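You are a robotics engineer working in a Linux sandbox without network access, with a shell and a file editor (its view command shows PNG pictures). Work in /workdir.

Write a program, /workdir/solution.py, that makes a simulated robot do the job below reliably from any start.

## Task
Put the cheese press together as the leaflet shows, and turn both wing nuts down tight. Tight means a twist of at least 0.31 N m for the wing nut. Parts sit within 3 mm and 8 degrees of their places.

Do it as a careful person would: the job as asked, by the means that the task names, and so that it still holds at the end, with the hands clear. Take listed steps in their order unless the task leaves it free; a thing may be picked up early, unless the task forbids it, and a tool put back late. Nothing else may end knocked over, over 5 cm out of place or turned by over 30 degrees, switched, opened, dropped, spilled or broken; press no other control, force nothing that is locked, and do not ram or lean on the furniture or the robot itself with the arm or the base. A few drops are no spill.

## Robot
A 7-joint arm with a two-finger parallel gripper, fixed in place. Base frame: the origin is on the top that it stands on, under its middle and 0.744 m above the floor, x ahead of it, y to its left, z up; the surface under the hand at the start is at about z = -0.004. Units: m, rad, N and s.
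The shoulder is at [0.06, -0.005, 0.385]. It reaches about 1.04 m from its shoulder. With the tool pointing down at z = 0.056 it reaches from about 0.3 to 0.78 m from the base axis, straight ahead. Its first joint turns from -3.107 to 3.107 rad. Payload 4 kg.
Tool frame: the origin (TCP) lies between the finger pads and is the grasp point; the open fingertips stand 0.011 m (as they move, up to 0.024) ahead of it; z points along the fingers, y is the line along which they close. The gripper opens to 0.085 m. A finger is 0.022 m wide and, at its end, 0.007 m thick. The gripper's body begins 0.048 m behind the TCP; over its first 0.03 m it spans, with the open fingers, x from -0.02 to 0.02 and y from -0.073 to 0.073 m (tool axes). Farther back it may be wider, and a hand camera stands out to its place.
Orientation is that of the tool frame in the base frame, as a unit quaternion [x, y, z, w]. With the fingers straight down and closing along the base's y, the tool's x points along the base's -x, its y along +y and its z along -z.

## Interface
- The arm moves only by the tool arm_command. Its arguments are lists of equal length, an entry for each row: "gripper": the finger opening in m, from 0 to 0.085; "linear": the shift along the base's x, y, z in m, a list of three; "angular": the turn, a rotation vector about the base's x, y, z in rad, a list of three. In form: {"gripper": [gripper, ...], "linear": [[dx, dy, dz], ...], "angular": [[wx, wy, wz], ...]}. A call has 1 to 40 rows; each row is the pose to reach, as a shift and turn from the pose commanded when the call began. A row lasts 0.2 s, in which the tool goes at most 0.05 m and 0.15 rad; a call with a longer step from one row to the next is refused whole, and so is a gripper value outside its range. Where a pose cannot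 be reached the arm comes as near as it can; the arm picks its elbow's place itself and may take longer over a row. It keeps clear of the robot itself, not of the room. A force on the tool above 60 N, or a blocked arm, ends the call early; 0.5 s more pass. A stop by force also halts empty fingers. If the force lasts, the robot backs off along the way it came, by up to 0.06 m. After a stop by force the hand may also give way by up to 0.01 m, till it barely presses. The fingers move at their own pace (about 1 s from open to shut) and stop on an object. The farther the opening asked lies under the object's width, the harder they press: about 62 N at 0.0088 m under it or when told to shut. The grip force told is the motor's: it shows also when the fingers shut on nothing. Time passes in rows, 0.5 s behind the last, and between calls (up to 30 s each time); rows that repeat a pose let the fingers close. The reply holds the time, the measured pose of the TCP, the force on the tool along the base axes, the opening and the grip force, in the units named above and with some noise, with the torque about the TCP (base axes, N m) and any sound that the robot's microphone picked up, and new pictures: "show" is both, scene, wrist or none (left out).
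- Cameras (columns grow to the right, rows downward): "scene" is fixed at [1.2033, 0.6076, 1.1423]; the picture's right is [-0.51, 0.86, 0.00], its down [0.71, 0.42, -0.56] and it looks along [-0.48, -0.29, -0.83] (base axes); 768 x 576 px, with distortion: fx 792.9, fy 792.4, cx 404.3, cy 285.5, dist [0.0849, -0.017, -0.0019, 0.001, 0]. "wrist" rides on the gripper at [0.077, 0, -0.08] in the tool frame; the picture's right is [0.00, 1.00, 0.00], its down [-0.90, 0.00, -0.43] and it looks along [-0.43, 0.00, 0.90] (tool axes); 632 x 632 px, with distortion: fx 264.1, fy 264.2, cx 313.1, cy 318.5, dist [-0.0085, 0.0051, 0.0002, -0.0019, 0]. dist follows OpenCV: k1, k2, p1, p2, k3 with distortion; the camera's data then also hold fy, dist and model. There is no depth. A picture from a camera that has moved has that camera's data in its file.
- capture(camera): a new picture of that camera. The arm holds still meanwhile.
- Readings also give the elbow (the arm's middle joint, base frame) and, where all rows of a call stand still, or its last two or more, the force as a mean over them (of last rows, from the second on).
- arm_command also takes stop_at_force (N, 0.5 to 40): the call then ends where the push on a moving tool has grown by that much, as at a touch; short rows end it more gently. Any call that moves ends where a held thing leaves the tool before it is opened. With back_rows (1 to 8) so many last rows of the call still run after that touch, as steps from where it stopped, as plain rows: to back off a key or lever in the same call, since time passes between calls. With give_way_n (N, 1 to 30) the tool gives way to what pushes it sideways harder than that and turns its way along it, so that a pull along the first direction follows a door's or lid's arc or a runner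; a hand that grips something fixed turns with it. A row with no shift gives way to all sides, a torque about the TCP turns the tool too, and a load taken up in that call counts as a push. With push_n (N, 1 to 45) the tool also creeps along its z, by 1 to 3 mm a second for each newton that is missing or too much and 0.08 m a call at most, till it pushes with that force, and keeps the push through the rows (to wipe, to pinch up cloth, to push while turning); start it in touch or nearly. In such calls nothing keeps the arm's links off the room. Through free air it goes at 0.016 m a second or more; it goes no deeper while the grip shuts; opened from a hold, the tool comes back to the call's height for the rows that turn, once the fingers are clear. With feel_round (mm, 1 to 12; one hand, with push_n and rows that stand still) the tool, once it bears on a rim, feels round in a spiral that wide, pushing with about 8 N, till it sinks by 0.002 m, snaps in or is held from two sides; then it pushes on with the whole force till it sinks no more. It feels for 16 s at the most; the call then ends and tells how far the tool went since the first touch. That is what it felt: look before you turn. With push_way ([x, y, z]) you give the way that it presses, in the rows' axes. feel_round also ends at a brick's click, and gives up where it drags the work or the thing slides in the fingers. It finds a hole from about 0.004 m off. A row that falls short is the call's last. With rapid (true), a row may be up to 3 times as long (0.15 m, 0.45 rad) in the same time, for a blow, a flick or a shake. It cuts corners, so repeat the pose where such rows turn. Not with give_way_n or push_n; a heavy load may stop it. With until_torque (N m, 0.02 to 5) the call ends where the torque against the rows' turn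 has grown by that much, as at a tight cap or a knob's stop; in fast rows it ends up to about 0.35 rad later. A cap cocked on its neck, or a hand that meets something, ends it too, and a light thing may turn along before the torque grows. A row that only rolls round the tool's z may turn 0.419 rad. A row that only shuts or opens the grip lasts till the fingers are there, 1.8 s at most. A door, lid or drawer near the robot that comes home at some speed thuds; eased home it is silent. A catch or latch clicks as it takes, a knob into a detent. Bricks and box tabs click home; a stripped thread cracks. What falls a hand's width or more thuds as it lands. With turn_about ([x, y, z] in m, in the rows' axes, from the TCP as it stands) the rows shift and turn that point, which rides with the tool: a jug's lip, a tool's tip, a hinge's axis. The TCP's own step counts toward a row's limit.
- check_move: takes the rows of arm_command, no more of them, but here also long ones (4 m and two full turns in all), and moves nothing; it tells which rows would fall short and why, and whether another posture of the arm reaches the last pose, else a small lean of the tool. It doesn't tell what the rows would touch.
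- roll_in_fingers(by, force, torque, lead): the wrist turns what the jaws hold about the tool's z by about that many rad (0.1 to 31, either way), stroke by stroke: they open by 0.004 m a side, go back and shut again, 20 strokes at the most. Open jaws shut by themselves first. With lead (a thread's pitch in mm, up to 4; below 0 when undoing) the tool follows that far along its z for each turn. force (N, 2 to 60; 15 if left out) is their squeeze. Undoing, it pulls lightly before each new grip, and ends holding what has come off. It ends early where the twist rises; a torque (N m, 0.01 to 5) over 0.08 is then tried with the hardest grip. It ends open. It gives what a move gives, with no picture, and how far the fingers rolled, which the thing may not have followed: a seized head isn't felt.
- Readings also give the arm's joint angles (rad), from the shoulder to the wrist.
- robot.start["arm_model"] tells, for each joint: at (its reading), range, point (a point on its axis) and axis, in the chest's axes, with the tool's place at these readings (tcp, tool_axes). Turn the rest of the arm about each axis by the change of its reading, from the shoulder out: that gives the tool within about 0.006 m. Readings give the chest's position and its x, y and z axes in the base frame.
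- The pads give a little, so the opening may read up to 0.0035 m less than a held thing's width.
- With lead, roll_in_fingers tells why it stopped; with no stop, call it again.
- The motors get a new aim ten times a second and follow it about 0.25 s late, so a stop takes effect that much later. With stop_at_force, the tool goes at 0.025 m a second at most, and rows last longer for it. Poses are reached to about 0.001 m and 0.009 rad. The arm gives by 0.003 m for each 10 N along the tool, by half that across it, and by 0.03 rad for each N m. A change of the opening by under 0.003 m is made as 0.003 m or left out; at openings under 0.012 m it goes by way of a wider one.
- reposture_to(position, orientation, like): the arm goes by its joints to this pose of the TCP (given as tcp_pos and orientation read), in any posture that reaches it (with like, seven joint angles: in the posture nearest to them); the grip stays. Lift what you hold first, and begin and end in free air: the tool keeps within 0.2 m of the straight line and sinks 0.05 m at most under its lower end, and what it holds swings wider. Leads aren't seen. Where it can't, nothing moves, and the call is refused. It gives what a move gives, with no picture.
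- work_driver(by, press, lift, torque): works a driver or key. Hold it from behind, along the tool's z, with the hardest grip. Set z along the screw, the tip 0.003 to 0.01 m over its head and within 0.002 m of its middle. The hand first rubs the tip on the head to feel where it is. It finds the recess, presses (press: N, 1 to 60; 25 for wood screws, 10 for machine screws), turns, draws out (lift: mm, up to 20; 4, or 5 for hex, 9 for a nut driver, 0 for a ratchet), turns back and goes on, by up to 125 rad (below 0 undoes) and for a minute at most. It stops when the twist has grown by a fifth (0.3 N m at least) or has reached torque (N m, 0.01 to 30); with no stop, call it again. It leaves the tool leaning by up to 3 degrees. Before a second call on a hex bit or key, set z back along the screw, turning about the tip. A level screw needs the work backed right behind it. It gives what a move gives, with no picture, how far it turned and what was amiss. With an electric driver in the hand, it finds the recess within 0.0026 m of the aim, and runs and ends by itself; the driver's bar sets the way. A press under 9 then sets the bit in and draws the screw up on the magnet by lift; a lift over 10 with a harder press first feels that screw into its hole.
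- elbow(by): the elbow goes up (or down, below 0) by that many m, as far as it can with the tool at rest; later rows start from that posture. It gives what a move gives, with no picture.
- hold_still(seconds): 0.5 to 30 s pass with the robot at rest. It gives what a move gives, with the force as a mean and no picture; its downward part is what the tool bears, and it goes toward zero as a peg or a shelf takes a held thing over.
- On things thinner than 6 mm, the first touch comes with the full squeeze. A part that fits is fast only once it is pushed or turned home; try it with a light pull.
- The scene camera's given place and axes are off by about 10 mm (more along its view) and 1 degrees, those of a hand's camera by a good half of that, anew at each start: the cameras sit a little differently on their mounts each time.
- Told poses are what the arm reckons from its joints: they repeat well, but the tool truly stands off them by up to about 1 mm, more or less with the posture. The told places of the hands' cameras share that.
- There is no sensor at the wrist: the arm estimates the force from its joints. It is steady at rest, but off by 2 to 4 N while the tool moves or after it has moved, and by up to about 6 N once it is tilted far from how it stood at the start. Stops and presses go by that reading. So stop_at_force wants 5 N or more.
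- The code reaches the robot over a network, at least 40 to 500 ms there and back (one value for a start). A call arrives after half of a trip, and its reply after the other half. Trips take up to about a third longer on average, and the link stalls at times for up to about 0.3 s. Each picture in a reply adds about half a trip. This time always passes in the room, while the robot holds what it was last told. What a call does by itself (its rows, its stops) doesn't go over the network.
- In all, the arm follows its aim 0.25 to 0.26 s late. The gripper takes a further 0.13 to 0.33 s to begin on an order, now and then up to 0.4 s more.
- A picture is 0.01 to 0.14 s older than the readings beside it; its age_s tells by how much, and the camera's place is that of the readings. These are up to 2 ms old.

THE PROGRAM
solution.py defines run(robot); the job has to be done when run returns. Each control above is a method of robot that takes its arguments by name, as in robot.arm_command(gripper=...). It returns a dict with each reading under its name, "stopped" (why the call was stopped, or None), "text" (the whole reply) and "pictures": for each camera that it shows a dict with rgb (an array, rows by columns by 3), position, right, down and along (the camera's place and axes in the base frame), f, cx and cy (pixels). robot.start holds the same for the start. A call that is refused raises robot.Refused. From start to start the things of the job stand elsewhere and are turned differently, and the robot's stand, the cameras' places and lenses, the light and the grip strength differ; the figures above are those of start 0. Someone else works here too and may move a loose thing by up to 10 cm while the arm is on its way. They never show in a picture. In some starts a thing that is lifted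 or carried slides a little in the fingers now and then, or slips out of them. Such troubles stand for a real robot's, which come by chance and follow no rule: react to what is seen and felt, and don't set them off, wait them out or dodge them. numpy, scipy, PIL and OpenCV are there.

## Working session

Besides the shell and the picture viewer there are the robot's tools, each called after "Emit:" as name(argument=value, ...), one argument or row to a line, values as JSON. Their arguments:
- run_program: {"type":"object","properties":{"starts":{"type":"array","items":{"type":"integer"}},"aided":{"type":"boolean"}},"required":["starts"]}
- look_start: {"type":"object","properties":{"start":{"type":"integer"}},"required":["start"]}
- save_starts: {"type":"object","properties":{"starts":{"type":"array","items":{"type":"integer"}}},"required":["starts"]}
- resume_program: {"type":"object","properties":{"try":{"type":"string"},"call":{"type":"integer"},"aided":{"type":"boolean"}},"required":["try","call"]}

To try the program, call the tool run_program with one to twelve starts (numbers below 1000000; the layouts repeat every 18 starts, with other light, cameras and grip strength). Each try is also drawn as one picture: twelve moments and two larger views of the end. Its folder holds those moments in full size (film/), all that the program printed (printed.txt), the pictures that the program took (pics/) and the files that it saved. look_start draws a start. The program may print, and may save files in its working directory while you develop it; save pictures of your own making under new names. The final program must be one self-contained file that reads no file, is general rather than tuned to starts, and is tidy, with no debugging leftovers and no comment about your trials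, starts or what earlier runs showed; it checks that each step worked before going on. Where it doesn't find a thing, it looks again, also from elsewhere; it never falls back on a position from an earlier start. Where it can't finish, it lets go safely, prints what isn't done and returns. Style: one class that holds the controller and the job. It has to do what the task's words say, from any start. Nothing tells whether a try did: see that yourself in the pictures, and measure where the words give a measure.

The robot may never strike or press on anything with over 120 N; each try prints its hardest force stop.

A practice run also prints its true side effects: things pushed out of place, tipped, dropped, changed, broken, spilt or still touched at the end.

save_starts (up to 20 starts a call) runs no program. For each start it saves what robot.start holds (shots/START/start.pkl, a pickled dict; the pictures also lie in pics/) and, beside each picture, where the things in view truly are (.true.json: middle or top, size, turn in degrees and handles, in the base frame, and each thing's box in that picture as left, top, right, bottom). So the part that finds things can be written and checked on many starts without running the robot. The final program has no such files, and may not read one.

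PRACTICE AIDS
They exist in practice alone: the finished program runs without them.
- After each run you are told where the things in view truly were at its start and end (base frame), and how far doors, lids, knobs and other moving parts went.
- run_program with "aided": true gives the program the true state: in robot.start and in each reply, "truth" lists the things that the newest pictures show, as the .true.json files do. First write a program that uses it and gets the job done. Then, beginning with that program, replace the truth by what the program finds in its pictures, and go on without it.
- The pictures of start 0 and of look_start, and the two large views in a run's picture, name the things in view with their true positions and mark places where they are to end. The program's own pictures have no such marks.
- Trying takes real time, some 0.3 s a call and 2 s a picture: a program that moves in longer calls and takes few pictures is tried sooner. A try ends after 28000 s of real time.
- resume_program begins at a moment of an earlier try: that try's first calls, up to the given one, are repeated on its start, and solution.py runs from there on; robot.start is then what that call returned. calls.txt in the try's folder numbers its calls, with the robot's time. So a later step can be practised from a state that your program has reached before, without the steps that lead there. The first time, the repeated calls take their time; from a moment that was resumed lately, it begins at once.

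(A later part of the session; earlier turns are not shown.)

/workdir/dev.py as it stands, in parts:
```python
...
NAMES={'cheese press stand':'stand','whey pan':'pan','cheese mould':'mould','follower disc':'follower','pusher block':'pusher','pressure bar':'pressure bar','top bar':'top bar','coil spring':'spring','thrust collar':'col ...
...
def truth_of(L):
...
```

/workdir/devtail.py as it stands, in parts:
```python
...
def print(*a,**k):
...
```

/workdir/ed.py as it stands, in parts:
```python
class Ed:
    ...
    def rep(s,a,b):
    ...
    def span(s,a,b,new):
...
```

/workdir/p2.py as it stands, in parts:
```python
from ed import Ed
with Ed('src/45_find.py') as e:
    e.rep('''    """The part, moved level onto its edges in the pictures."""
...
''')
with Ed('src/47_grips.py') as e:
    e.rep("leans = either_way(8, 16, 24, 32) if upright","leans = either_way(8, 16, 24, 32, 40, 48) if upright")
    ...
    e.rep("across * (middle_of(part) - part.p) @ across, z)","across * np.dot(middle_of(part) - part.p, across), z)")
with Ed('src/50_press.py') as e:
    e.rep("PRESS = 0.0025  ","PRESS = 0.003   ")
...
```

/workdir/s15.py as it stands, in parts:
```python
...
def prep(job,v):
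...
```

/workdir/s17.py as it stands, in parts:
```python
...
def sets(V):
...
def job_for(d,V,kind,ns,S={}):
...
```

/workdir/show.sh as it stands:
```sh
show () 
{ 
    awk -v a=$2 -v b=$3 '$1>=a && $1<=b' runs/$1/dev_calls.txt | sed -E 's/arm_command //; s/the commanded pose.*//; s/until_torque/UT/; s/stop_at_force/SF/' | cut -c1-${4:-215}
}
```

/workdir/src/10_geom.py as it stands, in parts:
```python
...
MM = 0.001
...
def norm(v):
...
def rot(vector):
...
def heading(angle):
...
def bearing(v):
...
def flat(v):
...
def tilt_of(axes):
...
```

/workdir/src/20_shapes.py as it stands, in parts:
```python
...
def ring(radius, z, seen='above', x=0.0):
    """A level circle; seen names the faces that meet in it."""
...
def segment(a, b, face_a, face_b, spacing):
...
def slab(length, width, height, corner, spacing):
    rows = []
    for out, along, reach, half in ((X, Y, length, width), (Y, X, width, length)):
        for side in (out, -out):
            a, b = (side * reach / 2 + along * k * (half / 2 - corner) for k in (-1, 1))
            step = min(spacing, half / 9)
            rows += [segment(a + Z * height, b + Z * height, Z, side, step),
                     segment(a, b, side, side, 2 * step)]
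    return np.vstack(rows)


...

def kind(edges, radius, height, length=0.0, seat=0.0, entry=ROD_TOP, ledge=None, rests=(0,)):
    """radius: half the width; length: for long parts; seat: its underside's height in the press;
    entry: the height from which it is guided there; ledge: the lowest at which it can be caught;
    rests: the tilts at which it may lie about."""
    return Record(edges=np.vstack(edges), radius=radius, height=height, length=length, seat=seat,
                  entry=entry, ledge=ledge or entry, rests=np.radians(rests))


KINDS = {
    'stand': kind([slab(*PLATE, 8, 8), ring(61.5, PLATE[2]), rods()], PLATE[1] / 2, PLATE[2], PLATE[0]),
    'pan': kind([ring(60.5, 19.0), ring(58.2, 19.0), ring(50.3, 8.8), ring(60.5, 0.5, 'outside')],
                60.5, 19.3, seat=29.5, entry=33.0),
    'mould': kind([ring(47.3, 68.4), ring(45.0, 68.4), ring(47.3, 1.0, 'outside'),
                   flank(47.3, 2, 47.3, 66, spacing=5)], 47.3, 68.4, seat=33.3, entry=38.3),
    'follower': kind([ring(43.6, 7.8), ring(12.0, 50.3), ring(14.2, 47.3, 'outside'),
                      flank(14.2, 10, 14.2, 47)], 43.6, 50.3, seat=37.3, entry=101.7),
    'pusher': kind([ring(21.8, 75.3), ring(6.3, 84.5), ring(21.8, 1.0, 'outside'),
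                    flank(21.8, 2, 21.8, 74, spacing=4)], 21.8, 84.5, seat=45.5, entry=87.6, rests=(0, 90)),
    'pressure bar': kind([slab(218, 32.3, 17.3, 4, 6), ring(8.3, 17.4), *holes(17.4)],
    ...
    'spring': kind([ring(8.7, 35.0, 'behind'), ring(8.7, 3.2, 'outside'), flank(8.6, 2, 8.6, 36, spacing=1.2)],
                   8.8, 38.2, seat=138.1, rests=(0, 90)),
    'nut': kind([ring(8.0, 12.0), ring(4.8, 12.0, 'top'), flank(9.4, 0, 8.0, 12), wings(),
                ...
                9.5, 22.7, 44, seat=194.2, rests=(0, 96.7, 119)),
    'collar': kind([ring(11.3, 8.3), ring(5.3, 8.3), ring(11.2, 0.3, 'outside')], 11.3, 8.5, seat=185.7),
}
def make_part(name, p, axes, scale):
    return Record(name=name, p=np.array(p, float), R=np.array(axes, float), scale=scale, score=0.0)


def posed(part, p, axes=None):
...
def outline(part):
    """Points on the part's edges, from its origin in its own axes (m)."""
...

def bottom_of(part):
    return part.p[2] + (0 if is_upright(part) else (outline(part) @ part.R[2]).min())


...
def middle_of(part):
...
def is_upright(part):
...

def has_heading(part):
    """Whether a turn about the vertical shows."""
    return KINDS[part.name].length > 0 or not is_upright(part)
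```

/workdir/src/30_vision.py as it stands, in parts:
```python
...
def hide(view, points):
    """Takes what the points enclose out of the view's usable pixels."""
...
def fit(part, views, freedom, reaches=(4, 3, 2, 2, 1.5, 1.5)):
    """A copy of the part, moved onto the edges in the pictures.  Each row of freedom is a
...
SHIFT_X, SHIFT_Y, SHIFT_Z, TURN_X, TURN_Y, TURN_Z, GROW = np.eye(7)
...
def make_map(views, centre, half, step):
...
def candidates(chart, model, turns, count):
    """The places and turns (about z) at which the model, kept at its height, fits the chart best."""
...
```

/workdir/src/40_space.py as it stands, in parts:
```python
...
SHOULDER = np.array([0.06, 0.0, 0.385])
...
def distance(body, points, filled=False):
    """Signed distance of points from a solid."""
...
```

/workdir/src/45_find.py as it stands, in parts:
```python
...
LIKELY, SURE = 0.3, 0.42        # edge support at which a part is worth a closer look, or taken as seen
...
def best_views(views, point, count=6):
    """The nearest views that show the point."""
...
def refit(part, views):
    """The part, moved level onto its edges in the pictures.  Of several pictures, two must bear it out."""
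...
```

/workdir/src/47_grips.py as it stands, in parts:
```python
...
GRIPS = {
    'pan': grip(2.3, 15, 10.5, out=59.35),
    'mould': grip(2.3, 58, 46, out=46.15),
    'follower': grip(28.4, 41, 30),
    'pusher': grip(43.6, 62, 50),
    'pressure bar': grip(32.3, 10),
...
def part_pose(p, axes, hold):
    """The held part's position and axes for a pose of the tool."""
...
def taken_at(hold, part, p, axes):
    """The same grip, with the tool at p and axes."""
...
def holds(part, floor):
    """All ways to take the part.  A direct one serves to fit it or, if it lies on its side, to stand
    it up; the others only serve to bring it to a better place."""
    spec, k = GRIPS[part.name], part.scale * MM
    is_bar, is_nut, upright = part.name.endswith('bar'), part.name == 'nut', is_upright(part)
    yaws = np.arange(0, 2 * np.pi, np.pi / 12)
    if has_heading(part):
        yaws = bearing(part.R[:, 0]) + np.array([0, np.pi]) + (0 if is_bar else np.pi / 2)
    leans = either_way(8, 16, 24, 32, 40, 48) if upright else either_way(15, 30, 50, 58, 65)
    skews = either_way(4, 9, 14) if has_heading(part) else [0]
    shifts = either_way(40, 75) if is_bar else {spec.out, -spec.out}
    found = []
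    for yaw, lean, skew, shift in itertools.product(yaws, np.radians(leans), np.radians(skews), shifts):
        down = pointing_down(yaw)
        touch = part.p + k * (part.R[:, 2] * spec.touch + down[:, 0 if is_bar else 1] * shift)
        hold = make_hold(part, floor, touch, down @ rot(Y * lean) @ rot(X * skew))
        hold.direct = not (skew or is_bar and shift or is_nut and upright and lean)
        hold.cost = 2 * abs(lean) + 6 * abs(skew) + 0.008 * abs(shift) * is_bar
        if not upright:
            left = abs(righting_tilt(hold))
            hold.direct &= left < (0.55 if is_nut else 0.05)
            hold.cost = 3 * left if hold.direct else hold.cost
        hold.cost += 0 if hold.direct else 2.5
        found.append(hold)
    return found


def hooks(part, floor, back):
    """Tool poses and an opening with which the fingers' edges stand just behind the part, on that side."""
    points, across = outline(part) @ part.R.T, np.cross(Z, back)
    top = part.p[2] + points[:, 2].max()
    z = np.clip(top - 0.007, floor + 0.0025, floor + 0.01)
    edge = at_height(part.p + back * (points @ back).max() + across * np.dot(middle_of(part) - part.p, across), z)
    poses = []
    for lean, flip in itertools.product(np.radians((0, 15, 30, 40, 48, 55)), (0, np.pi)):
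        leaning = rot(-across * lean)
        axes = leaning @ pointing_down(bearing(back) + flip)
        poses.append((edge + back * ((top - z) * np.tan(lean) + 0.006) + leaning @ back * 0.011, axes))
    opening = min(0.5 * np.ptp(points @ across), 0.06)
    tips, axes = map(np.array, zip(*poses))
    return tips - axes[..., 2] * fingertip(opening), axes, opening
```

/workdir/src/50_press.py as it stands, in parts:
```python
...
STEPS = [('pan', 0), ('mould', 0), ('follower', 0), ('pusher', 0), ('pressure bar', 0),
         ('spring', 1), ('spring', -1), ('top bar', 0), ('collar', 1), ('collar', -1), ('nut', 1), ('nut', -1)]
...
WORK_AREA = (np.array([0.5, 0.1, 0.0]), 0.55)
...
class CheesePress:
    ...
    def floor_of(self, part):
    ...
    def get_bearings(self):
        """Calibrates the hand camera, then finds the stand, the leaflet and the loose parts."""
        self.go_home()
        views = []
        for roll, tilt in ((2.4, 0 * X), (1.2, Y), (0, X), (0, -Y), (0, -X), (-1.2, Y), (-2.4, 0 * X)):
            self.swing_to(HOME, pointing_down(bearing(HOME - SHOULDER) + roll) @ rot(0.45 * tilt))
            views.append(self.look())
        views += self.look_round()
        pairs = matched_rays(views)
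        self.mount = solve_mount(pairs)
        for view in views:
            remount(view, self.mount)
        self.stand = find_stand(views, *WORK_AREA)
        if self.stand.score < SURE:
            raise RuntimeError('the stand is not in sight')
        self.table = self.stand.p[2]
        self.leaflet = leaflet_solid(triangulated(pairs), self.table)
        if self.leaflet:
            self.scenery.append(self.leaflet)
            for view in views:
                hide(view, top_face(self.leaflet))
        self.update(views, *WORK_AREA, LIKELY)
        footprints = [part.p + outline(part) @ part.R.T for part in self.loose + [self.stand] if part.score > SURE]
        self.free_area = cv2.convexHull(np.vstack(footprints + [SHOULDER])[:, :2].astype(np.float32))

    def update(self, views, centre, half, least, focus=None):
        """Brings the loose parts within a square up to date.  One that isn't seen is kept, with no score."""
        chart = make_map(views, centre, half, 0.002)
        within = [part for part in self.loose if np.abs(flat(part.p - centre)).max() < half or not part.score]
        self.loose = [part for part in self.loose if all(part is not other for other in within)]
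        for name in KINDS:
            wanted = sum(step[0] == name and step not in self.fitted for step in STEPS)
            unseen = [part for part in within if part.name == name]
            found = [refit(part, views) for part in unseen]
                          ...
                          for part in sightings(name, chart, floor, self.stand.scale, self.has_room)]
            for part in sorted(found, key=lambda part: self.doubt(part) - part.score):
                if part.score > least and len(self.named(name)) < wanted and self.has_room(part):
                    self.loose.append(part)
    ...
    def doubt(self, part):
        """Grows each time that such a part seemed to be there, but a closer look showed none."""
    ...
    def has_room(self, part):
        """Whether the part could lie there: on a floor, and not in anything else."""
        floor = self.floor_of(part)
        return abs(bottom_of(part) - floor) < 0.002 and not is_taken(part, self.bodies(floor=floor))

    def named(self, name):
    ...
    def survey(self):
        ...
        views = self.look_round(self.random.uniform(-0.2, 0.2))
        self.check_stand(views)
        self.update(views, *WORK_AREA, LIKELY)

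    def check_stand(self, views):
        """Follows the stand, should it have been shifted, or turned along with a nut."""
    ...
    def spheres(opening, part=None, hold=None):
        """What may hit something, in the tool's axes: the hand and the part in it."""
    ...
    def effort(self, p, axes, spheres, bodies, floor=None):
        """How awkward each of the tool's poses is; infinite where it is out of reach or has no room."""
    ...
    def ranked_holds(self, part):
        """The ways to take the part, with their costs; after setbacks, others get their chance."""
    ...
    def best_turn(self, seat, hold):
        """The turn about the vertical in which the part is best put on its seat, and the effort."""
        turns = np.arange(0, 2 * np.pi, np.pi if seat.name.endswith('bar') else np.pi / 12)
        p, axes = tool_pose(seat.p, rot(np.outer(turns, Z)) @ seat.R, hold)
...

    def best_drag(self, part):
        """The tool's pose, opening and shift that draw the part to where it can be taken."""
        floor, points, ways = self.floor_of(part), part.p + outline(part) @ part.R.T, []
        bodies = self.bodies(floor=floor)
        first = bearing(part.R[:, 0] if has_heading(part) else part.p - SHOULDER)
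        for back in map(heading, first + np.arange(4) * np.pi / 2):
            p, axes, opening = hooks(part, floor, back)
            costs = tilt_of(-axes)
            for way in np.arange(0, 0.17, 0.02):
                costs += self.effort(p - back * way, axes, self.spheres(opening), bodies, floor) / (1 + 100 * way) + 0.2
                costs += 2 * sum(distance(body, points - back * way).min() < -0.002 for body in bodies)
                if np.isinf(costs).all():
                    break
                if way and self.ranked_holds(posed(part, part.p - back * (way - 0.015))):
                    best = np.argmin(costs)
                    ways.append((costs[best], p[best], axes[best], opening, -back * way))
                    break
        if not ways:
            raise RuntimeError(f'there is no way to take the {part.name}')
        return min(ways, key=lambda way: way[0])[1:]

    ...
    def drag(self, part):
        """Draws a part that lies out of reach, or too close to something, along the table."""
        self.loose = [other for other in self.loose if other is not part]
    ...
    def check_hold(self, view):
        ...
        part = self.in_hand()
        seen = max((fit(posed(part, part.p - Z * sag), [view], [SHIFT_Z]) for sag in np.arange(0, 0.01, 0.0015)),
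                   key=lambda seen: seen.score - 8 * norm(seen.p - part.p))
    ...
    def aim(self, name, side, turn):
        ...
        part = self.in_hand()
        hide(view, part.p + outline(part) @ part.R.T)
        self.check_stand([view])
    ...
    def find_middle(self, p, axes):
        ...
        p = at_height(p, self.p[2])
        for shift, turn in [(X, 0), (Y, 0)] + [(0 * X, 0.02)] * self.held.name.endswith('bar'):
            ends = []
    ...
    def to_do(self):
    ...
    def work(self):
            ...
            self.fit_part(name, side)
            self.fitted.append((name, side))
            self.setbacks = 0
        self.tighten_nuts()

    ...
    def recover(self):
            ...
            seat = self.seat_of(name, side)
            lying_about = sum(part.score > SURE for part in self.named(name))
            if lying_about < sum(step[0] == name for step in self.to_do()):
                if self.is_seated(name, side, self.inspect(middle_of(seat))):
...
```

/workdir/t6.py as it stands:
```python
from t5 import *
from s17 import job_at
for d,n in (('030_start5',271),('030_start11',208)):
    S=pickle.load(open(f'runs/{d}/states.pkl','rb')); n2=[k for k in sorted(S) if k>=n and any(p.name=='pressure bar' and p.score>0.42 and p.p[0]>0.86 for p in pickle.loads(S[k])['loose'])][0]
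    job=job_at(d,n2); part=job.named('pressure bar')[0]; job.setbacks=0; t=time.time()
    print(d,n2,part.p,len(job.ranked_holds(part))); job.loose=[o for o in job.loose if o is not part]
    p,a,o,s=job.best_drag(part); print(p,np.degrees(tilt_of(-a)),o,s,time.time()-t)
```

Emit:
resume_program(
  try="030_start11",
  call=208,
  aided=true,
)

```text
start 11: the program crashed; ended at 497 s after 32 calls; force stops 0; side effects: none; picture: runs/032_start11/film.png
truly, at the start (base frame, m): cheese press stand middle [0.422, 0.036, 0.101], turned 178.0 degrees; whey pan middle [0.623, 0.076, 0.009], turned 178.0 degrees; cheese mould middle [0.623, -0.087, 0.034], turned 4.0 degrees; follower disc middle [0.74, -0.047, 0.025], turned 178.0 degrees; pusher block middle [0.723, 0.054, 0.042], turned -92.0 degrees; pressure bar middle [0.862, 0.013, 0.008], turned 77.0 degrees; top bar middle [0.801, -0.159, 0.005], turned -6.0 degrees; coil spring middle [0.772, 0.081, 0.019], turned -16.0 degrees; thrust collar middle [0.794, 0.039, 0.004], turned 86.0 degrees; coil spring middle [0.779, -0.112, 0.019], turned -93.0 degrees; thrust collar middle [0.623, 0.076, 0.008], turned 88.0 degrees; wing nut middle [0.461, -0.096, 0.007], turned 167.0 degrees; wing nut middle [0.732, 0.013, 0.011], turned 178.0 degrees
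truly, at the end (base frame, m): cheese press stand middle [0.422, 0.036, 0.101], turned 178.0 degrees; whey pan middle [0.421, 0.037, 0.039], turned 177.0 degrees; cheese mould middle [0.422, 0.036, 0.067], turned 31.0 degrees; pusher block middle [0.422, 0.036, 0.088], turned -48.0 degrees; pressure bar middle [0.746, -0.027, 0.016], turned 14.0 degrees; top bar middle [0.801, -0.159, 0.005], turned -6.0 degrees; coil spring middle [0.772, 0.081, 0.019], turned -16.0 degrees; thrust collar middle [0.794, 0.039, 0.004], turned 86.0 degrees; coil spring middle [0.779, -0.112, 0.019], turned -93.0 degrees; thrust collar middle [0.726, 0.15, 0.004], turned 134.0 degrees; wing nut middle [0.461, -0.096, 0.007], turned 167.0 degrees; wing nut middle [0.732, 0.013, 0.011], turned 178.0 degrees; cheese press leaflet middle [0.386, -0.261, 0.124], turned 174.0 degrees
Traceback (most recent call last):
  File "solution.py", line 1746, in run
    try: main(job)
         ~~~~^^^^^
  File "<string>", line 2, in main
  File "solution.py", line 1704, in g
    r=f(self,*a,**k)
  File "solution.py", line 1557, in fit_part
    near = (self.shift(part, hold, views) if hold else self.drag(part)).p
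            ~~~~~~~~~~^^^^^^^^^^^^^^^^^^^
  File "solution.py", line 1579, in shift
    self.set_down(spot)
    ~~~~~~~~~~~~~^^^^^^
  File "solution.py", line 1704, in g
    r=f(self,*a,**k)
  File "solution.py", line 1334, in set_down
    self.travel(p + Z * 0.03, axes)
    ~~~~~~~~~~~^^^^^^^^^^^^^^^^^^^^
  File "solution.py", line 1007, in travel
    self.fly(way + line_between(over, (p, axes), 0.03))
    ~~~~~~~~^^^^^^^^^^^^^^^^^^^^^^^^^^^^^^^^^^^^^^^^^^^
  File "solution.py", line 953, in fly
    if not self.follow(poses):
           ~~~~~~~~~~~^^^^^^^
  File "solution.py", line 943, in follow
    self.note(reply, None if stopped else rows[-1])
    ~~~~~~~~~^^^^^^^^^^^^^^^^^^^^^^^^^^^^^^^^^^^^^^
  File "solution.py", line 933, in note
    raise RuntimeError(f'the {name} slipped out of the fingers')
RuntimeError: the pressure bar slipped out of the fingers
```

```bash
cd /workdir && cat runs/032_start11/log.txt; . ./show.sh; show 032_start11 214 242 200
```

```text
[208] ===== ('pressure bar', 0) t 0
[214] found pressure bar [930.6 -24.8   8.8] yaw 78 tilt 0 sc 0.72 (err [-0.4  0.2  0.8] yaw 78 tilt 0)
[214]   drag [ 0.955 -0.03   0.032] lean 40 0.06 [-0.078  0.016 -0.   ]
[228] found pressure bar [859.2  -9.4   8.8] yaw 78 tilt 0 sc 0.66 (err [-0.8  0.6  0.8] yaw 78 tilt 0)
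[228]   pick direct False lean 0 skew 14 yaw 78 p [-0.   4.6 28.7]
[239]   held w 33.2 (32.5) hold [-0.4  5.2 31.4] q [-0.05  1.48 -0.39  0.37  0.48  1.08  1.24]
[239]   set down pressure bar [675.  -50.    8.8] yaw 0 tilt 0 sc 0.00
[240]    ! STOP stopped in row 13: the held thing left the tool; the commanded pose is now the measured one
[240] end t 496.7 real 55
215 15 {} t 450.5 [0.9551, -0.03, 0.1186] F [0.6, 1.2, 0.8] T [-0.31, 0.26, -0.13] w 0.0601 0.0 q [ 0.04  1.35  0.11  0.63  0.12  0.49 -0.35]  
216 2 {} t 451.5 [0.9555, -0.03, 0.0725] F [0.8, 1.1, 0.6] T [-0.18, 0.35, 0.01] w 0.0601 0.0 q [ 0.04  1.43  0.13  0.6   0.12  0.44 -0.37]  
217 2 {} t 452.4 [0.9553, -0.0299, 0.0711] F [1.47, 0.4, 0.26] T [0.03, 0.45, 0.04] w 0.0601 0.1 q [ 0.04  1.43  0.13  0.59  0.12  0.44 -0.36]  
218 14 {'SF': 7} t 455.8 [0.9551, -0.0297, 0.0315] F [0.1, 1.2, 3.3] T [-0.02, 0.72, 0.04] w 0.0601 0.0 q [ 0.04  1.51  0.13  0.53  0.12  0.43 -0.37]  
219 27 {'SF': 12} t 461.8 [0.8765, -0.0135, 0.0319] F [2.3, 0.4, 0.0] T [0.03, 0.65, 0.01] w 0.0601 0.1 q [ 0.14  1.31  0.22  1.09  0.11  0.09 -0.46]  
220 1 {} t 462.5 [0.88, -0.0144, 0.0315] F [0.1, 0.6, 0.3] T [-0.04, 0.31, 0.02] w 0.0601 0.0 q [ 0.13  1.31  0.21  1.06  0.11  0.11 -0.45]  
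221 3 {} t 463.8 [0.8806, -0.0147, 0.0924] F [-0.5, 0.8, -0.2] T [-0.1, 0.1, -0.08] w 0.0601 0.0 q [ 0.12  1.2   0.19  1.11  0.12  0.17 -0.43]  
222 2 {} t 464.8 [0.8805, -0.0147, 0.0918] F [-0.56, 0.63, -0.65] T [-0.15, 0.06, -0.11] w 0.0601 0.0 q [ 0.12  1.2   0.19  1.11  0.12  0.17 -0.43]  
223 5 {} t 466.4 [0.8797, -0.0147, 0.2016] F [0.8, 0.6, -0.1] T [0.08, 0.51, 0.02] w 0.0847 0.1 q [ 0.1   1.02  0.15  1.11  0.12  0.35 -0.38]  
224 13 {} t 469.5 [0.7914, -0.0075, 0.1678] F [2.9, -1.5, 0.0] T [0.08, 0.4, -0.02] w 0.0847 0.1 q [ 0.04  0.98  0.11  1.13 -0.15  0.66 -0.7 ]  
225 1 {} t 470.3 [0.7913, -0.0074, 0.1669] F [2.4, -0.8, 0.9] T [-0.05, 0.37, 0.12] w 0.0851 0.1 q [ 0.04  0.98  0.12  1.13 -0.15  0.66 -0.71]  
227 23 {} t 475.5 [0.7912, -0.0076, 0.1672] F [0.44, 0.55, 1.34] T [-0.25, 0.39, -0.13] w 0.0847 0.1 q [-0.15  1.01 -0.3   1.12  0.39  0.69  0.56]  
229 12 {} t 482.1 [0.8435, -0.0067, 0.0776] F [0.45, 0.05, 0.02] T [-0.18, 0.14, -0.1] w 0.0469 0.0 q [-0.07  1.39 -0.39  0.51  0.49  1.06  1.2 ]  
230 2 {} t 483.0 [0.8434, -0.0067, 0.0777] F [-0.17, 0.57, -0.24] T [-0.2, 0.14, -0.1] w 0.0473 0.0 q [-0.07  1.39 -0.39  0.51  0.49  1.06  1.2 ]  
232 1 {} t 484.2 [0.8479, -0.0065, 0.0586] F [0.7, 0.0, 1.4] T [-0.02, 0.3, -0.09] w 0.0469 0.0 q [-0.06  1.44 -0.39  0.45  0.49  1.06  1.21]  
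233 1 {} t 485.0 [0.8475, -0.0068, 0.0578] F [0.8, -0.7, 1.9] T [0.06, 0.24, -0.07] w 0.0469 0.0 q [-0.06  1.44 -0.39  0.46  0.49  1.06  1.21]  
234 10 {'SF': 7} t 487.7 [0.8549, -0.0079, 0.0281] F [0.4, 0.8, 2.5] T [-0.21, 0.19, -0.13] w 0.0469 0.0 q [-0.04  1.52 -0.39  0.33  0.48  1.08  1.25]  
235 5 {'SF': 7} t 489.3 [0.8554, -0.0082, 0.027] F [-1.1, 1.9, 7.5] T [-0.19, 0.39, -0.04] w 0.0473 0.9 q [-0.04  1.53 -0.39  0.32  0.48  1.08  1.25]  
236 1 {} t 490.0 [0.8547, -0.0089, 0.0288] F [0.0, 1.7, -0.6] T [-0.29, 0.14, -0.2] w 0.0469 0.1 q [-0.05  1.52 -0.39  0.35  0.48  1.07  1.24]  
237 1 {} t 490.8 [0.8548, -0.0088, 0.0293] F [0.2, 1.7, -0.5] T [-0.31, 0.24, -0.27] w 0.0469 0.1 q [-0.05  1.52 -0.39  0.35  0.48  1.07  1.24]  
238 2 {} t 492.5 [0.8556, -0.0089, 0.0319] F [0.34, 1.67, 1.45] T [-0.36, 0.29, -0.07] w 0.0332 78.0 q [-0.05  1.51 -0.39  0.35  0.48  1.07  1.24]  
239 3 {} t 493.7 [0.8546, -0.0084, 0.0493] F [2.4, -0.6, -1.8] T [0.08, 0.44, -0.08] w 0.0332 77.7 q [-0.05  1.48 -0.39  0.37  0.48  1.08  1.24]  
240 19 {} t 496.7 [0.721, -0.0372, 0.0997] F [0.9, -0.1, 0.8] T [-0.07, 0.26, 0.03] w 0.022 0.1 q [ 0.01  1.1  -0.1   1.07  0.4   0.93  0.07] stopped in row 13: the held thing left the tool; 
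```

View /workdir/runs/032_start11/film.png

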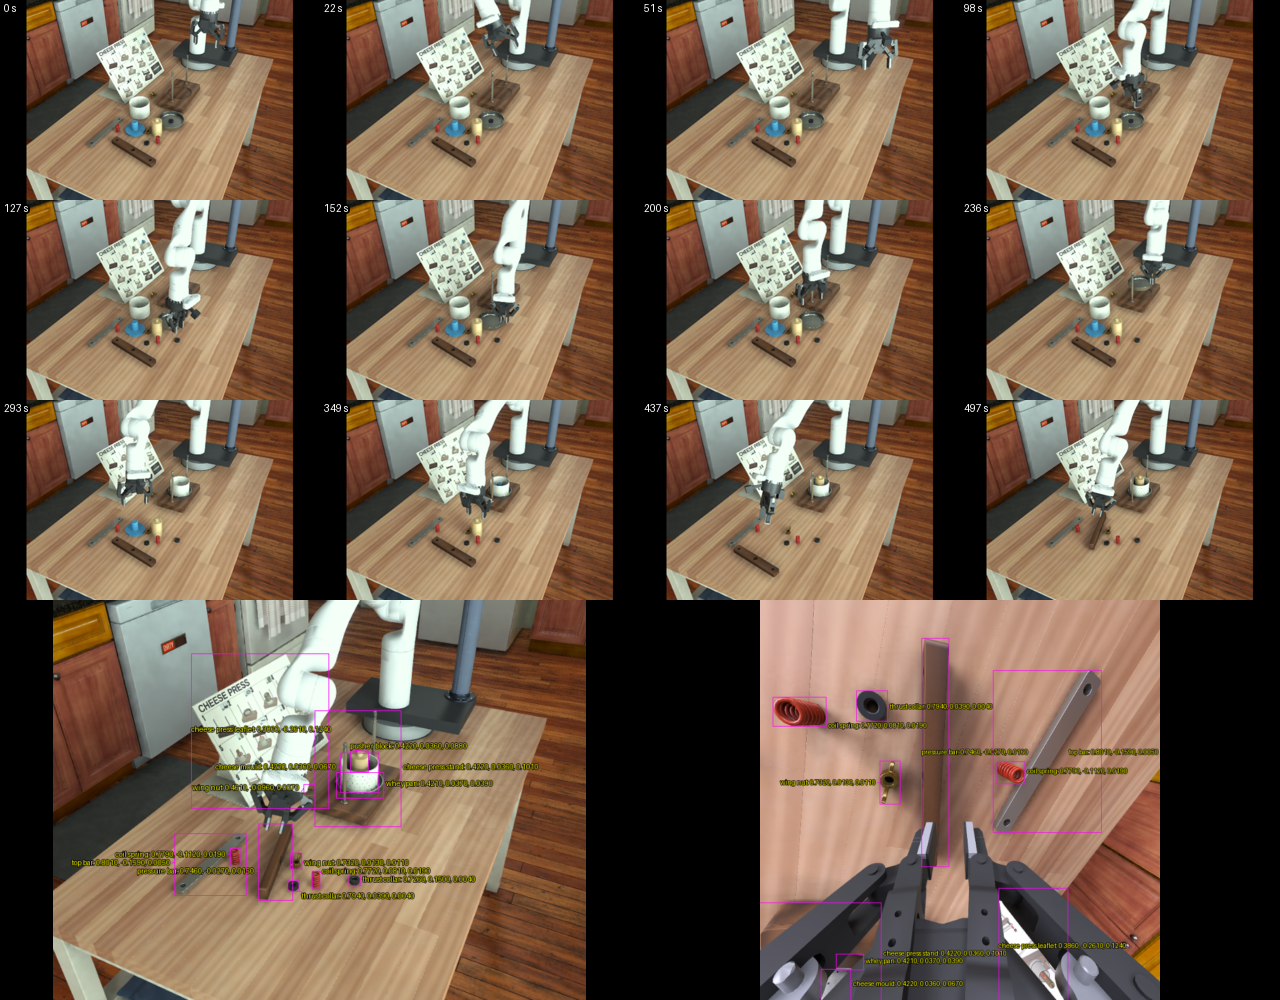

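```bash
cd /workdir && cat > s21.py <<'E'
import re,glob,pickle,sys
import numpy as np
from dev import NAMES,Record
for d in sorted(glob.glob('runs/0[23]*')):
    try: L=open(d+'/log.txt').read().split('\n'); W=pickle.load(open(d+'/views.pkl','rb')); C={int(l.split()[0]):l for l in open(d+'/dev_calls.txt')}
    except Exception: continue
    if len(sys.argv)>1 and d[5:8]<sys.argv[1]: continue
    pick=''
    for l in L:
        if ' pick ' in l: pick=l.split('pick')[1][:32]
        if ' held w' in l: h=int(l[1:l.index(']')])
        m=re.match(r'\[(\d+)\] >>> Setback: the (.*) slipped',l)
        if m:
            n=int(m[1]); T=[]
            for w in [w for w in W if w['n']>n][:7]:
                T+=[(o['centre'],o['tilt']) for o in w['truth'] if NAMES.get(o['name'])==m[2] and (o['centre'],o['tilt']) not in T and o['centre'][2]<0.13]
            t=lambda n:float(C[n].split(' t ')[1].split()[0])
            print(d[5:],n,m[2],pick,'dt %.1f'%(t(n)-t(h)),'tcp',C[n].split(' t ')[1].split('[')[1].split(']')[0],T[:3])
E
python3 s21.py
```

```text
030_start11 68 pan  direct True lean 0 skew 0 yaw 1 dt 39.0 tcp 0.6081, 0.1347, 0.0547 [([0.623, 0.078, 0.009], 0)]
030_start15 370 nut  direct True lean 65 skew -0 yaw dt 8.9 tcp 0.6394, 0.1686, 0.2231 [([0.611, 0.132, 0.01], 0)]
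030_start28 179 pressure bar  direct True lean 0 skew 0 yaw - dt 38.2 tcp 0.6747, 0.0499, 0.0424 [([0.675, 0.05, 0.006], 0)]
030_start28 213 pressure bar  direct True lean 0 skew 0 yaw - dt 1.6 tcp 0.6748, 0.0494, 0.1774 [([0.673, 0.049, 0.006], 0)]
030_start28 419 nut  direct True lean 65 skew -0 yaw dt 5.7 tcp 0.6656, 0.1779, 0.2258 [([0.698, -0.087, 0.009], 0), ([0.815, 0.182, 0.004], 119)]
030_start28 449 nut  direct True lean 0 skew 0 yaw 9 dt 2.5 tcp 0.5873, -0.0155, 0.2117 [([0.575, -0.066, 0.004], 119), ([0.815, 0.182, 0.004], 119)]
030_start9 337 nut  direct True lean 65 skew 0 yaw  dt 8.3 tcp 0.5362, 0.1957, 0.051 [([0.545, 0.2, 0.003], 97), ([0.595, 0.273, 0.006], 0)]
```

```bash
cd /workdir && grep -H "Setback\|Trouble\|>>>" runs/028*/log.txt runs/030*/log.txt | grep -v "no way\|not in sight" | sed -E 's/runs\///; s/\/log.txt//; s/>>> //; s/Setback: //' | cut -c1-110; . ./show.sh; show 030_start11 52 68 150; show 030_start28 160 179 140
```

```text
028_start0:[265] Trouble: the top bar is no longer where it was
028_start0:[471] Trouble: the nut is not seen on its rod
028_start11:[230] Trouble: the spring is not seen on its seat
028_start11:[365] Trouble: the nut slipped out of the fingers
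028_start11:[1003] Not done: [('nut', 1), ('nut', -1)]
028_start12:[135] Trouble: the pusher is no longer where it was
028_start6:[539] Trouble: the nut is not seen on its rod
028_start6:[559] Trouble: the nut is not seen on its rod
028_start6:[579] Trouble: the nut is not seen on its rod
028_start6:[598] Trouble: the nut is not seen on its rod
028_start6:[617] Trouble: the nut is not seen on its rod
028_start6:[637] Trouble: the nut is not seen on its rod
028_start6:[659] Trouble: the nut is not seen on its rod
028_start6:[679] Trouble: the nut is not seen on its rod
028_start6:[698] Trouble: the nut is not seen on its rod
028_start6:[717] Trouble: the nut is not seen on its rod
028_start6:[717] Not done: []
028_start7:[291] Trouble: the pan doesn't go in
028_start7:[520] Trouble: the spring slipped out of the fingers
028_start7:[600] Trouble: the collar is no longer where it was
028_start8:[383] Not done: [('nut', 1), ('nut', -1)]
028_start9:[201] Trouble: the spring slipped out of the fingers
028_start9:[383] Trouble: the spring cannot be brought into a good grip
028_start9:[520] Not done: [('spring', -1), ('top bar', 0), ('collar', 1), ('collar', -1), ('nut', 1), ('nut',
030_start11:[68] the pan slipped out of the fingers.
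030_start11:[188] the pressure bar is no longer where it was.
030_start11:[365] Not done: fitting the pressure bar, fitting the spring, fitting the spring, fitting the top 
030_start13:[72] the pan has slid in the fingers.
030_start13:[158] the follower is no longer where it was.
030_start13:[866] The press is put together, and both wing nuts are tight.
030_start14:[534] The press is put together, and both wing nuts are tight.
030_start15:[370] the nut slipped out of the fingers.
030_start15:[556] the fingers missed the nut.
030_start15:[641] The press is put together, and both wing nuts are tight.
030_start17:[753] Not done: fitting the pressure bar, fitting the spring, fitting the spring, fitting the top 
030_start28:[179] the pressure bar slipped out of the fingers.
030_start28:[213] the pressure bar slipped out of the fingers.
030_start28:[419] the nut slipped out of the fingers.
030_start28:[449] the nut slipped out of the fingers.
030_start28:[875] The press is put together, and both wing nuts are tight.
030_start5:[75] the pan has slid in the fingers.
030_start5:[121] the pan has slid in the fingers.
030_start5:[252] the fingers missed the pressure bar.
030_start5:[429] Not done: fitting the pressure bar, fitting the spring, fitting the spring, fitting the top b
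030_start6:[632] The press is put together, and both wing nuts are tight.
030_start8:[735] a nut doesn't come tight.
030_start8:[883] The press is put together, and both wing nuts are tight.
030_start9:[337] the nut slipped out of the fingers.
030_start9:[663] The press is put together, and both wing nuts are tight.
52 3 {} t 127.1 [0.7242, 0.1502, 0.0839] F [0.4, 0.3, -0.6] T [-0.32, -0.05, -0.03] w 0.0363 0.0 q [ 0.15  1.24 -0.22  0.78  0.22  1.14  0.99]  
53 2 {} t 128.0 [0.725, 0.1506, 0.0841] F [0.33, 0.05, -0.05] T [-0.03, 0.11, -0.07] w 0.0363 0.1 q [ 0.15  1.24 -0.22  0.77  0.22  1.14  0.99]  
54 8 {} t 130.2 [0.6234, 0.0761, 0.1298] F [2.47, -0.02, -0.48] T [-0.03, 0.4, -0.12] w 0.0851 0.1 q [ 0.05  0.92 -0.15  1.37  0.16  0.87  0.7 ]  
56 19 {} t 134.9 [0.6236, 0.0767, 0.1302] F [1.63, -0.7, 0.67] T [-0.07, 0.28, -0.12] w 0.0851 0.0 q [ 0.26  0.91  0.25  1.39 -0.27  0.87 -0.6 ]  
58 5 {} t 137.7 [0.6237, 0.0766, 0.1302] F [1.86, -1.07, 0.22] T [0.04, 0.45, 0.06] w 0.0851 0.1 q [ 0.27  0.91  0.26  1.39 -0.26  0.88 -0.61]  
60 19 {} t 142.2 [0.6234, 0.0764, 0.1301] F [2.29, -0.13, -0.69] T [-0.15, 0.41, -0.19] w 0.0851 0.0 q [ 0.05  0.91 -0.16  1.38  0.17  0.86  0.68]  
62 11 {} t 148.0 [0.6082, 0.1346, 0.0851] F [1.2, 1.4, 0.4] T [-0.32, 0.16, -0.08] w 0.0167 0.0 q [ 0.25  0.97  0.02  1.41 -0.02  0.76  0.04]  
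64 1 {} t 149.0 [0.6082, 0.1344, 0.0652] F [1.2, 0.5, -0.6] T [-0.19, -0.17, 0.04] w 0.0167 0.1 q [ 0.25  1.    0.02  1.41 -0.02  0.73  0.05]  
65 11 {'SF': 7} t 151.8 [0.6075, 0.1344, 0.0343] F [1.4, -0.1, 1.5] T [-0.03, 0.28, -0.11] w 0.0167 0.2 q [ 0.25  1.06  0.02  1.4  -0.03  0.68  0.05] 
66 1 {} t 152.5 [0.6076, 0.1344, 0.0345] F [1.56, -0.09, 1.68] T [-0.01, 0.29, -0.11] w 0.0167 0.0 q [ 0.25  1.06  0.02  1.4  -0.03  0.68  0.05]  
67 2 {} t 154.1 [0.6076, 0.1343, 0.0345] F [1.8, -0.17, 1.56] T [-0.07, 0.15, -0.13] w 0.0035 73.2 q [ 0.25  1.06  0.02  1.4  -0.03  0.68  0.04]  
68 3 {} t 155.5 [0.6081, 0.1347, 0.0547] F [1.5, 0.1, -2.7] T [-0.17, 0.04, -0.32] w 0.0 50.6 q [ 0.25  1.03  0.02  1.41 -0.03  0.71  0.04] stopped in
160 1 {} t 344.6 [0.8156, 0.1073, 0.0248] F [-0.3, -0.7, 0.3] T [0.18, 0.02, 0.0] w 0.0469 0.1 q [ 0.06  1.48 -0.4   0.45  0.44  1.09  1.44]
161 2 {} t 346.5 [0.8157, 0.1074, 0.0252] F [-0.89, -0.91, 2.11] T [0.06, -0.19, 0.02] w 0.0337 55.0 q [ 0.07  1.47 -0.39  0.47  0.44  1.08 
162 3 {} t 347.7 [0.815, 0.1072, 0.0451] F [-0.2, -0.9, 0.3] T [0.18, 0.05, -0.17] w 0.0337 54.6 q [ 0.06  1.43 -0.4   0.49  0.44  1.09  1.4
163 27 {} t 354.0 [0.6773, 0.0523, 0.0557] F [0.0, -1.1, 0.9] T [0.19, 0.08, -0.1] w 0.0337 54.8 q [ 0.18  1.22  0.13  0.92 -0.02  1.14 -0.9
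164 22 {'SF': 7} t 358.6 [0.6772, 0.0519, 0.0251] F [-2.8, -0.5, 1.7] T [0.11, -0.19, 0.06] w 0.0337 54.7 q [ 0.18  1.27  0.12  0.91 -0.02  
165 2 {} t 360.1 [0.6772, 0.052, 0.0251] F [-2.29, -0.51, 0.77] T [0.08, -0.25, 0.0] w 0.0469 0.1 q [ 0.18  1.27  0.12  0.91 -0.02  1.1  -0.
166 3 {} t 361.3 [0.6764, 0.0516, 0.0848] F [-0.5, -1.6, 1.7] T [0.2, -0.01, -0.16] w 0.0469 0.0 q [ 0.18  1.17  0.13  0.92 -0.02  1.18 -0.9
167 7 {} t 363.9 [0.6755, 0.0501, 0.1771] F [-0.29, -0.82, 1.3] T [-0.08, -0.1, -0.03] w 0.0847 0.1 q [ 0.11  0.94  0.06  1.12 -0.05  1.09 -
169 19 {} t 368.6 [0.6748, 0.0498, 0.1771] F [-0.39, -0.56, 1.63] T [0.35, 0.07, -0.06] w 0.0847 0.0 q [-0.06  0.97 -0.31  1.11  0.28  1.11 
171 20 {} t 375.4 [0.6753, 0.05, 0.0733] F [-0.48, 0.35, 0.99] T [-0.15, 0.17, -0.12] w 0.0469 0.0 q [ 0.13  1.09  0.1   1.17 -0.12  0.9  -0
173 1 {} t 376.6 [0.6757, 0.05, 0.0533] F [0.1, 0.7, 1.0] T [-0.21, 0.11, -0.15] w 0.0469 0.0 q [ 0.13  1.12  0.1   1.16 -0.12  0.87 -0.78] 
174 1 {} t 377.4 [0.6755, 0.0499, 0.0532] F [0.2, 0.7, 1.0] T [-0.2, 0.12, -0.14] w 0.0469 0.0 q [ 0.13  1.12  0.1   1.16 -0.12  0.86 -0.78]
175 11 {'SF': 7} t 380.3 [0.6749, 0.0499, 0.0227] F [-1.0, -2.3, 0.1] T [0.33, -0.04, 0.02] w 0.0469 0.0 q [ 0.12  1.17  0.08  1.16 -0.1   0
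176 5 {'SF': 7} t 382.1 [0.6751, 0.0501, 0.0191] F [-1.0, 0.0, 1.7] T [-0.03, -0.04, -0.02] w 0.0469 0.0 q [ 0.12  1.18  0.08  1.15 -0.1   0
177 1 {} t 383.0 [0.675, 0.0502, 0.0224] F [0.7, -0.7, 2.2] T [0.01, 0.13, -0.02] w 0.0469 0.1 q [ 0.12  1.17  0.08  1.16 -0.1   0.82 -0.8 ]
178 2 {} t 384.6 [0.6748, 0.0504, 0.0222] F [0.42, -0.91, 2.49] T [0.12, -0.03, -0.09] w 0.0319 53.3 q [ 0.12  1.17  0.08  1.16 -0.1   0.82 
179 3 {} t 385.9 [0.6747, 0.0499, 0.0424] F [0.2, -0.4, 0.4] T [0.01, 0.14, -0.15] w 0.022 0.1 q [ 0.12  1.14  0.08  1.16 -0.1   0.84 -0.8 ]
```

```bash
cd /workdir && cat > s22.py <<'E'
from s17 import *
for d in sys.argv[1:]:
    V=load_views(d); out=[]
    for n in V:
        r=V.r[n]
        if r['who']=='aim' and r['held'].name in('pan','mould'):
            part=posed(r['held'],*part_pose(*r['tool'],r['hold'])); v=V[n]
            seen=max((fit(posed(part, part.p - Z * sag), [v], [SHIFT_Z]) for sag in np.arange(0, 0.01, 0.0015)),key=lambda seen: seen.score - 8 * norm(seen.p - part.p))
            T=[o for o in r['truth'] if NAMES.get(o['name'])==part.name]
            if T: out.append('%s%d seen %.1f true %.1f t%d'%(part.name[0],n,(part.p[2]-seen.p[2])*1000,(middle_of(part)[2]-T[0]['centre'][2])*1000,T[0]['tilt']))
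    print(d,' | '.join(out))
E
python3 s22.py 030_start{5,13,6,8,9,11}
```

```text
030_start5 p70 seen -0.3 true 1.1 t1 | p75 seen 7.6 true 5.2 t3 | p117 seen 2.5 true 1.0 t0 | p121 seen 6.3 true 4.0 t2 | p163 seen 2.6 true 1.4 t0 | p167 seen 3.3 true 1.7 t1 | m186 seen 1.3 true 1.4 t0 | m190 seen -0.3 true 0.6 t0
030_start13 p68 seen 3.9 true 2.0 t1 | p72 seen 4.4 true 2.3 t1 | p115 seen 2.7 true 1.1 t1 | p119 seen 3.6 true 1.8 t1 | m142 seen 1.2 true 1.0 t0 | m146 seen 0.8 true 0.5 t0
030_start6 p72 seen 2.1 true 1.2 t1 | p77 seen 2.7 true 1.7 t1 | m98 seen 1.7 true 1.1 t0 | m102 seen 1.7 true 0.5 t0
030_start8 p71 seen 2.2 true 1.4 t1 | p77 seen 2.6 true 1.4 t1 | m96 seen 1.3 true 1.3 t0 | m100 seen 1.1 true 0.9 t0
030_start9 p74 seen 2.7 true 1.1 t1 | p78 seen 2.7 true 1.4 t1 | m99 seen 1.3 true 1.0 t0 | m103 seen 1.4 true 0.4 t0
030_start11 p105 seen 0.4 true 0.8 t1 | p109 seen 2.9 true 1.1 t1 | m127 seen -0.6 true 0.5 t0 | m131 seen -0.6 true 1.0 t0
```

```bash
cd /workdir && cat > p3.py <<'E'
from ed import Ed
with Ed('src/20_shapes.py') as e:
    e.rep("ledge=None, rests=(0,)):","ledge=None, rests=(0, 90)):")
    e.rep("60.5, 19.3, seat=29.5, entry=33.0),","60.5, 19.3, seat=29.5, entry=33.0, rests=(0,)),")
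    e.rep("43.6, 50.3, seat=37.3, entry=101.7),","43.6, 50.3, seat=37.3, entry=101.7, rests=(0, 126.5)),")
    e.rep("[ring(43.6, 7.8), ring(12.0, 50.3),","[ring(43.6, 7.8), ring(43.6, 0.2, 'bottom'), ring(12.0, 50.3),")
    e.rep("entry=87.6, rests=(0, 90)),","entry=87.6),")
    e.rep("seat=138.1, rests=(0, 90)),","seat=138.1),")
    e.rep("ring(11.2, 0.3, 'outside')], 11.3","ring(11.2, 0.3, 'below'), ring(5.3, 0.3, 'bottom')],\n                   11.3")
    e.rep("segment(a, b, side, side, 2 * step)]","segment(a, b, -Z, side, 2 * step)]")
    e.rep("scale=scale, score=0.0)","scale=scale, score=0.0, askew=False)")
    e.rep('''def has_heading(part):''','''def is_bar(part):
    return part.name.endswith('bar')


def has_heading(part):''')
    e.rep('''def bottom_of(part):
    return part.p[2] + (0 if is_upright(part) else (outline(part) @ part.R[2]).min())
''','''def points_of(part):
    return part.p + outline(part) @ part.R.T


def bottom_of(part):
    return part.p[2] if is_upright(part) else points_of(part)[:, 2].min()
''')
with Ed('src/45_find.py') as e:
    e.s+='''

def strays(name, chart, table, scale):
    """Where a large part of that name may lie askew, on top of other things."""
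    spec, found = KINDS[name], []
    step = chart.step / (max(spec.length / 2, spec.radius) * MM)
    highest = min(view.p[2] for view in chart.views) - spec.height * MM - 0.1
    for z, tilt in itertools.product(np.arange(table + 0.006, min(highest, table + 0.19), 0.012),
                                     np.arange(0, 0.4, 3 * step)):
        turns = np.arange(0, 2 * np.pi, step if spec.length else 0.5)
        for guess in candidates(chart, make_part(name, Z * z, rot(Y * tilt), scale), turns, 2):
            found.append(refit(guess, chart.views))
    found = sorted(found, key=lambda part: -part.score)[:12]
    for part in found:
        part.askew = True
    return [refit(fit(part, best_views(chart.views, middle_of(part)), np.eye(7)[:6], (6, 5, 4, 4, 3, 3, 2, 2, 1.5)),
                  chart.views) for part in found]
'''
with Ed('src/47_grips.py') as e:
    e.rep('''    is_bar, is_nut, upright = part.name.endswith('bar'), part.name == 'nut', is_upright(part)
''','''    bar, nut, upright = is_bar(part), part.name == 'nut', is_upright(part)
    if part.askew:
        return [Record(**{**vars(hold), 'direct': False, 'above_floor': None})
                for hold in holds(posed(part, part.p, np.eye(3)), part.p[2])]
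    if bar and not upright:
        return []
''')
    e.rep("(0 if is_bar else np.pi / 2)","(0 if bar else np.pi / 2)")
    e.rep("if is_bar else {spec","if bar else {spec")
    e.rep("down[:, 0 if is_bar else 1]","down[:, 0 if bar else 1]")
    e.rep("skew or is_bar and shift or is_nut and upright","skew or bar and shift or nut and upright")
    e.rep("abs(shift) * is_bar","abs(shift) * bar")
    e.rep("left < (0.55 if is_nut else 0.05)","left < (0.55 if part.name in ('nut', 'follower', 'collar') else 0.05)")
    e.rep("    z = np.clip(top - 0.007, floor + 0.0025, floor + 0.01)\n","    z = np.clip(top - 0.007, floor + 0.0025, top if is_bar(part) else floor + 0.01)\n")
with Ed('src/50_press.py') as e:
    e.rep("[part.p + outline(part) @ part.R.T for part in self.loose + [self.stand]","[points_of(part) for part in self.loose + [self.stand]")
    e.rep("hide(view, part.p + outline(part) @ part.R.T)","hide(view, points_of(part))")
    e.rep("np.pi if seat.name.endswith('bar') else","np.pi if is_bar(seat) else")
    e.rep("self.held.name.endswith('bar')","is_bar(self.held)")
    e.rep('''            for part in sorted(found, key=lambda part: self.doubt(part) - part.score):
''','''            if name == focus and name in LARGE and all(part.score < SURE for part in found + self.named(name)):
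                found += [part for part in strays(name, make_map(views, centre, half, 0.004), self.table, self.stand.scale)
                          if part.score > SURE]
            for part in sorted(found, key=lambda part: self.doubt(part) - part.score):
''')
    e.rep("HOME = ","LARGE = [name for name, side in STEPS if not side]\nHOME = ")
    e.rep('''        floor = self.floor_of(part)
        return abs(bottom_of(part) - floor)''','''        if part.askew:
            room = min(distance(body, points_of(part)).min() for body in self.bodies())
            return is_upright(part) and min(room, part.p[2] - self.table) > -0.005
        floor = self.floor_of(part)
        return abs(bottom_of(part) - floor)''')
    e.rep("Whether the part could lie there: on a floor, and not in anything else.","Whether the part could lie there: on a floor, unless it is askew, and not in anything else.")
    e.rep('''        self.check_stand(views)
        self.update(views, *WORK_AREA, LIKELY)
''','''        self.check_stand(views)
        for name, _ in self.to_do()[:1]:
            self.update(views, *WORK_AREA, LIKELY, name)
''')
    e.span("    def best_drag","        if not ways:",'''    def best_drag(self, part):
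        """The tool's pose, opening and shift that draw the part to where it can be taken,
        or that tip a bar from its edge onto its face."""
        floor, points, ways = self.floor_of(part), points_of(part), []
        bodies, on_edge = self.bodies(floor=floor), is_bar(part) and not is_upright(part)
        first = bearing(part.R[:, 0] if has_heading(part) else part.p - SHOULDER)
        for quarter in (1, 3) if on_edge else range(4):
            back = heading(first + quarter * np.pi / 2)
            p, axes, opening = hooks(part, floor, back)
            costs = tilt_of(-axes)
            for way in np.arange(0, 0.17, 0.02):
                costs += 0.2 + self.effort(p - back * way, axes, self.spheres(opening), bodies, floor) / (1 + 100 * way)
                costs += 2 * sum(distance(body, points - back * way).min() < -0.002 for body in bodies)
                if np.isinf(costs).all():
                    break
                if way > 0.03 and (on_edge or self.ranked_holds(posed(part, part.p - back * (way - 0.025)))):
                    best = np.argmin(costs)
                    ways.append((costs[best], p[best], axes[best], opening, way * (0.3 * on_edge * Z - back)))
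                    break
''')
    e.rep('''        """Draws a part that lies out of reach, or too close to something, along the table."""''','''        """Moves a part that can't be taken as it lies with the fingers' edges."""''')
    e.span("        seen = max((fit(posed(part, part.p - Z * sag)","    def aim",'''        seen = max((fit(posed(part, part.p - Z * sag), [view], [SHIFT_Z]) for sag in np.arange(0, 0.014, 0.0015)),
                   key=lambda seen: seen.score - 8 * norm(seen.p - part.p))
        is_pinched = GRIPS[part.name].out
        if part.p[2] - seen.p[2] > (0.008 if is_pinched else 0.0042):
            self.hold = taken_at(self.hold, seen, self.p, self.R)
            if is_pinched:
                raise RuntimeError(f'the {part.name} has slid in the fingers')

''')
    e.rep('''sum(part.score > SURE for part in self.named(name))
            if lying_about''','''sum(part.score > SURE and not part.askew for part in self.named(name))
            if lying_about''')
    e.rep('''                    self.fitted.append((name, side))
                    self.setbacks = 0
''','''                    self.loose = [part for part in self.loose if part.name != name or part.score > SURE and side]
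                    self.fitted.append((name, side))
                    self.setbacks = 0
''')
E
python3 p3.py && ./build.sh && python3 t6.py && cat > s23.py <<'E'
from s17 import *
d='030_start17'; V=load_views(d); k=0
for kind,ns in sets(V):
    if ns[0]<165 or k>4: continue
    k+=1
    job=job_for(d,V,kind,ns); vs=[prep(job,V[n]) for n in ns]; t=time.time()
    for p in job.loose: p.askew=False
    T=[o for o in truth_of([vars(v.info) for v in vs]) if o['name']=='pressure bar']
    job.decoys=[]
    job.update(vs,*((flat(np.array(T[0]['centre'])),0.13,SURE) if kind=='inspect' else (*WORK_AREA,LIKELY)),'pressure bar')
    print(kind,ns[-1],[(middle_of(p),round(np.degrees(tilt_of(p.R))),p.askew,round(p.score,2)) for p in job.named('pressure bar')],[(o['centre'],o['tilt']) for o in T],'%.0fs'%(time.time()-t))
E
python3 s23.py
```

```text
1792 solution.pyTraceback (most recent call last):
  File "/workdir/t6.py", line 6, in <module>
    print(d,n2,part.p,len(job.ranked_holds(part))); job.loose=[o for o in job.loose if o is not part]
                          ~~~~~~~~~~~~~~~~^^^^^^
  File "/workdir/src/50_press.py", line 338, in ranked_holds
    ways = holds(part, floor)
  File "/workdir/src/47_grips.py", line 83, in holds
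    if part.askew:
       ^^^^^^^^^^
AttributeError: 'types.SimpleNamespace' object has no attribute 'askew'
python3.13: can't open file '/workdir/s23.py': [Errno 2] No such file or directory
```

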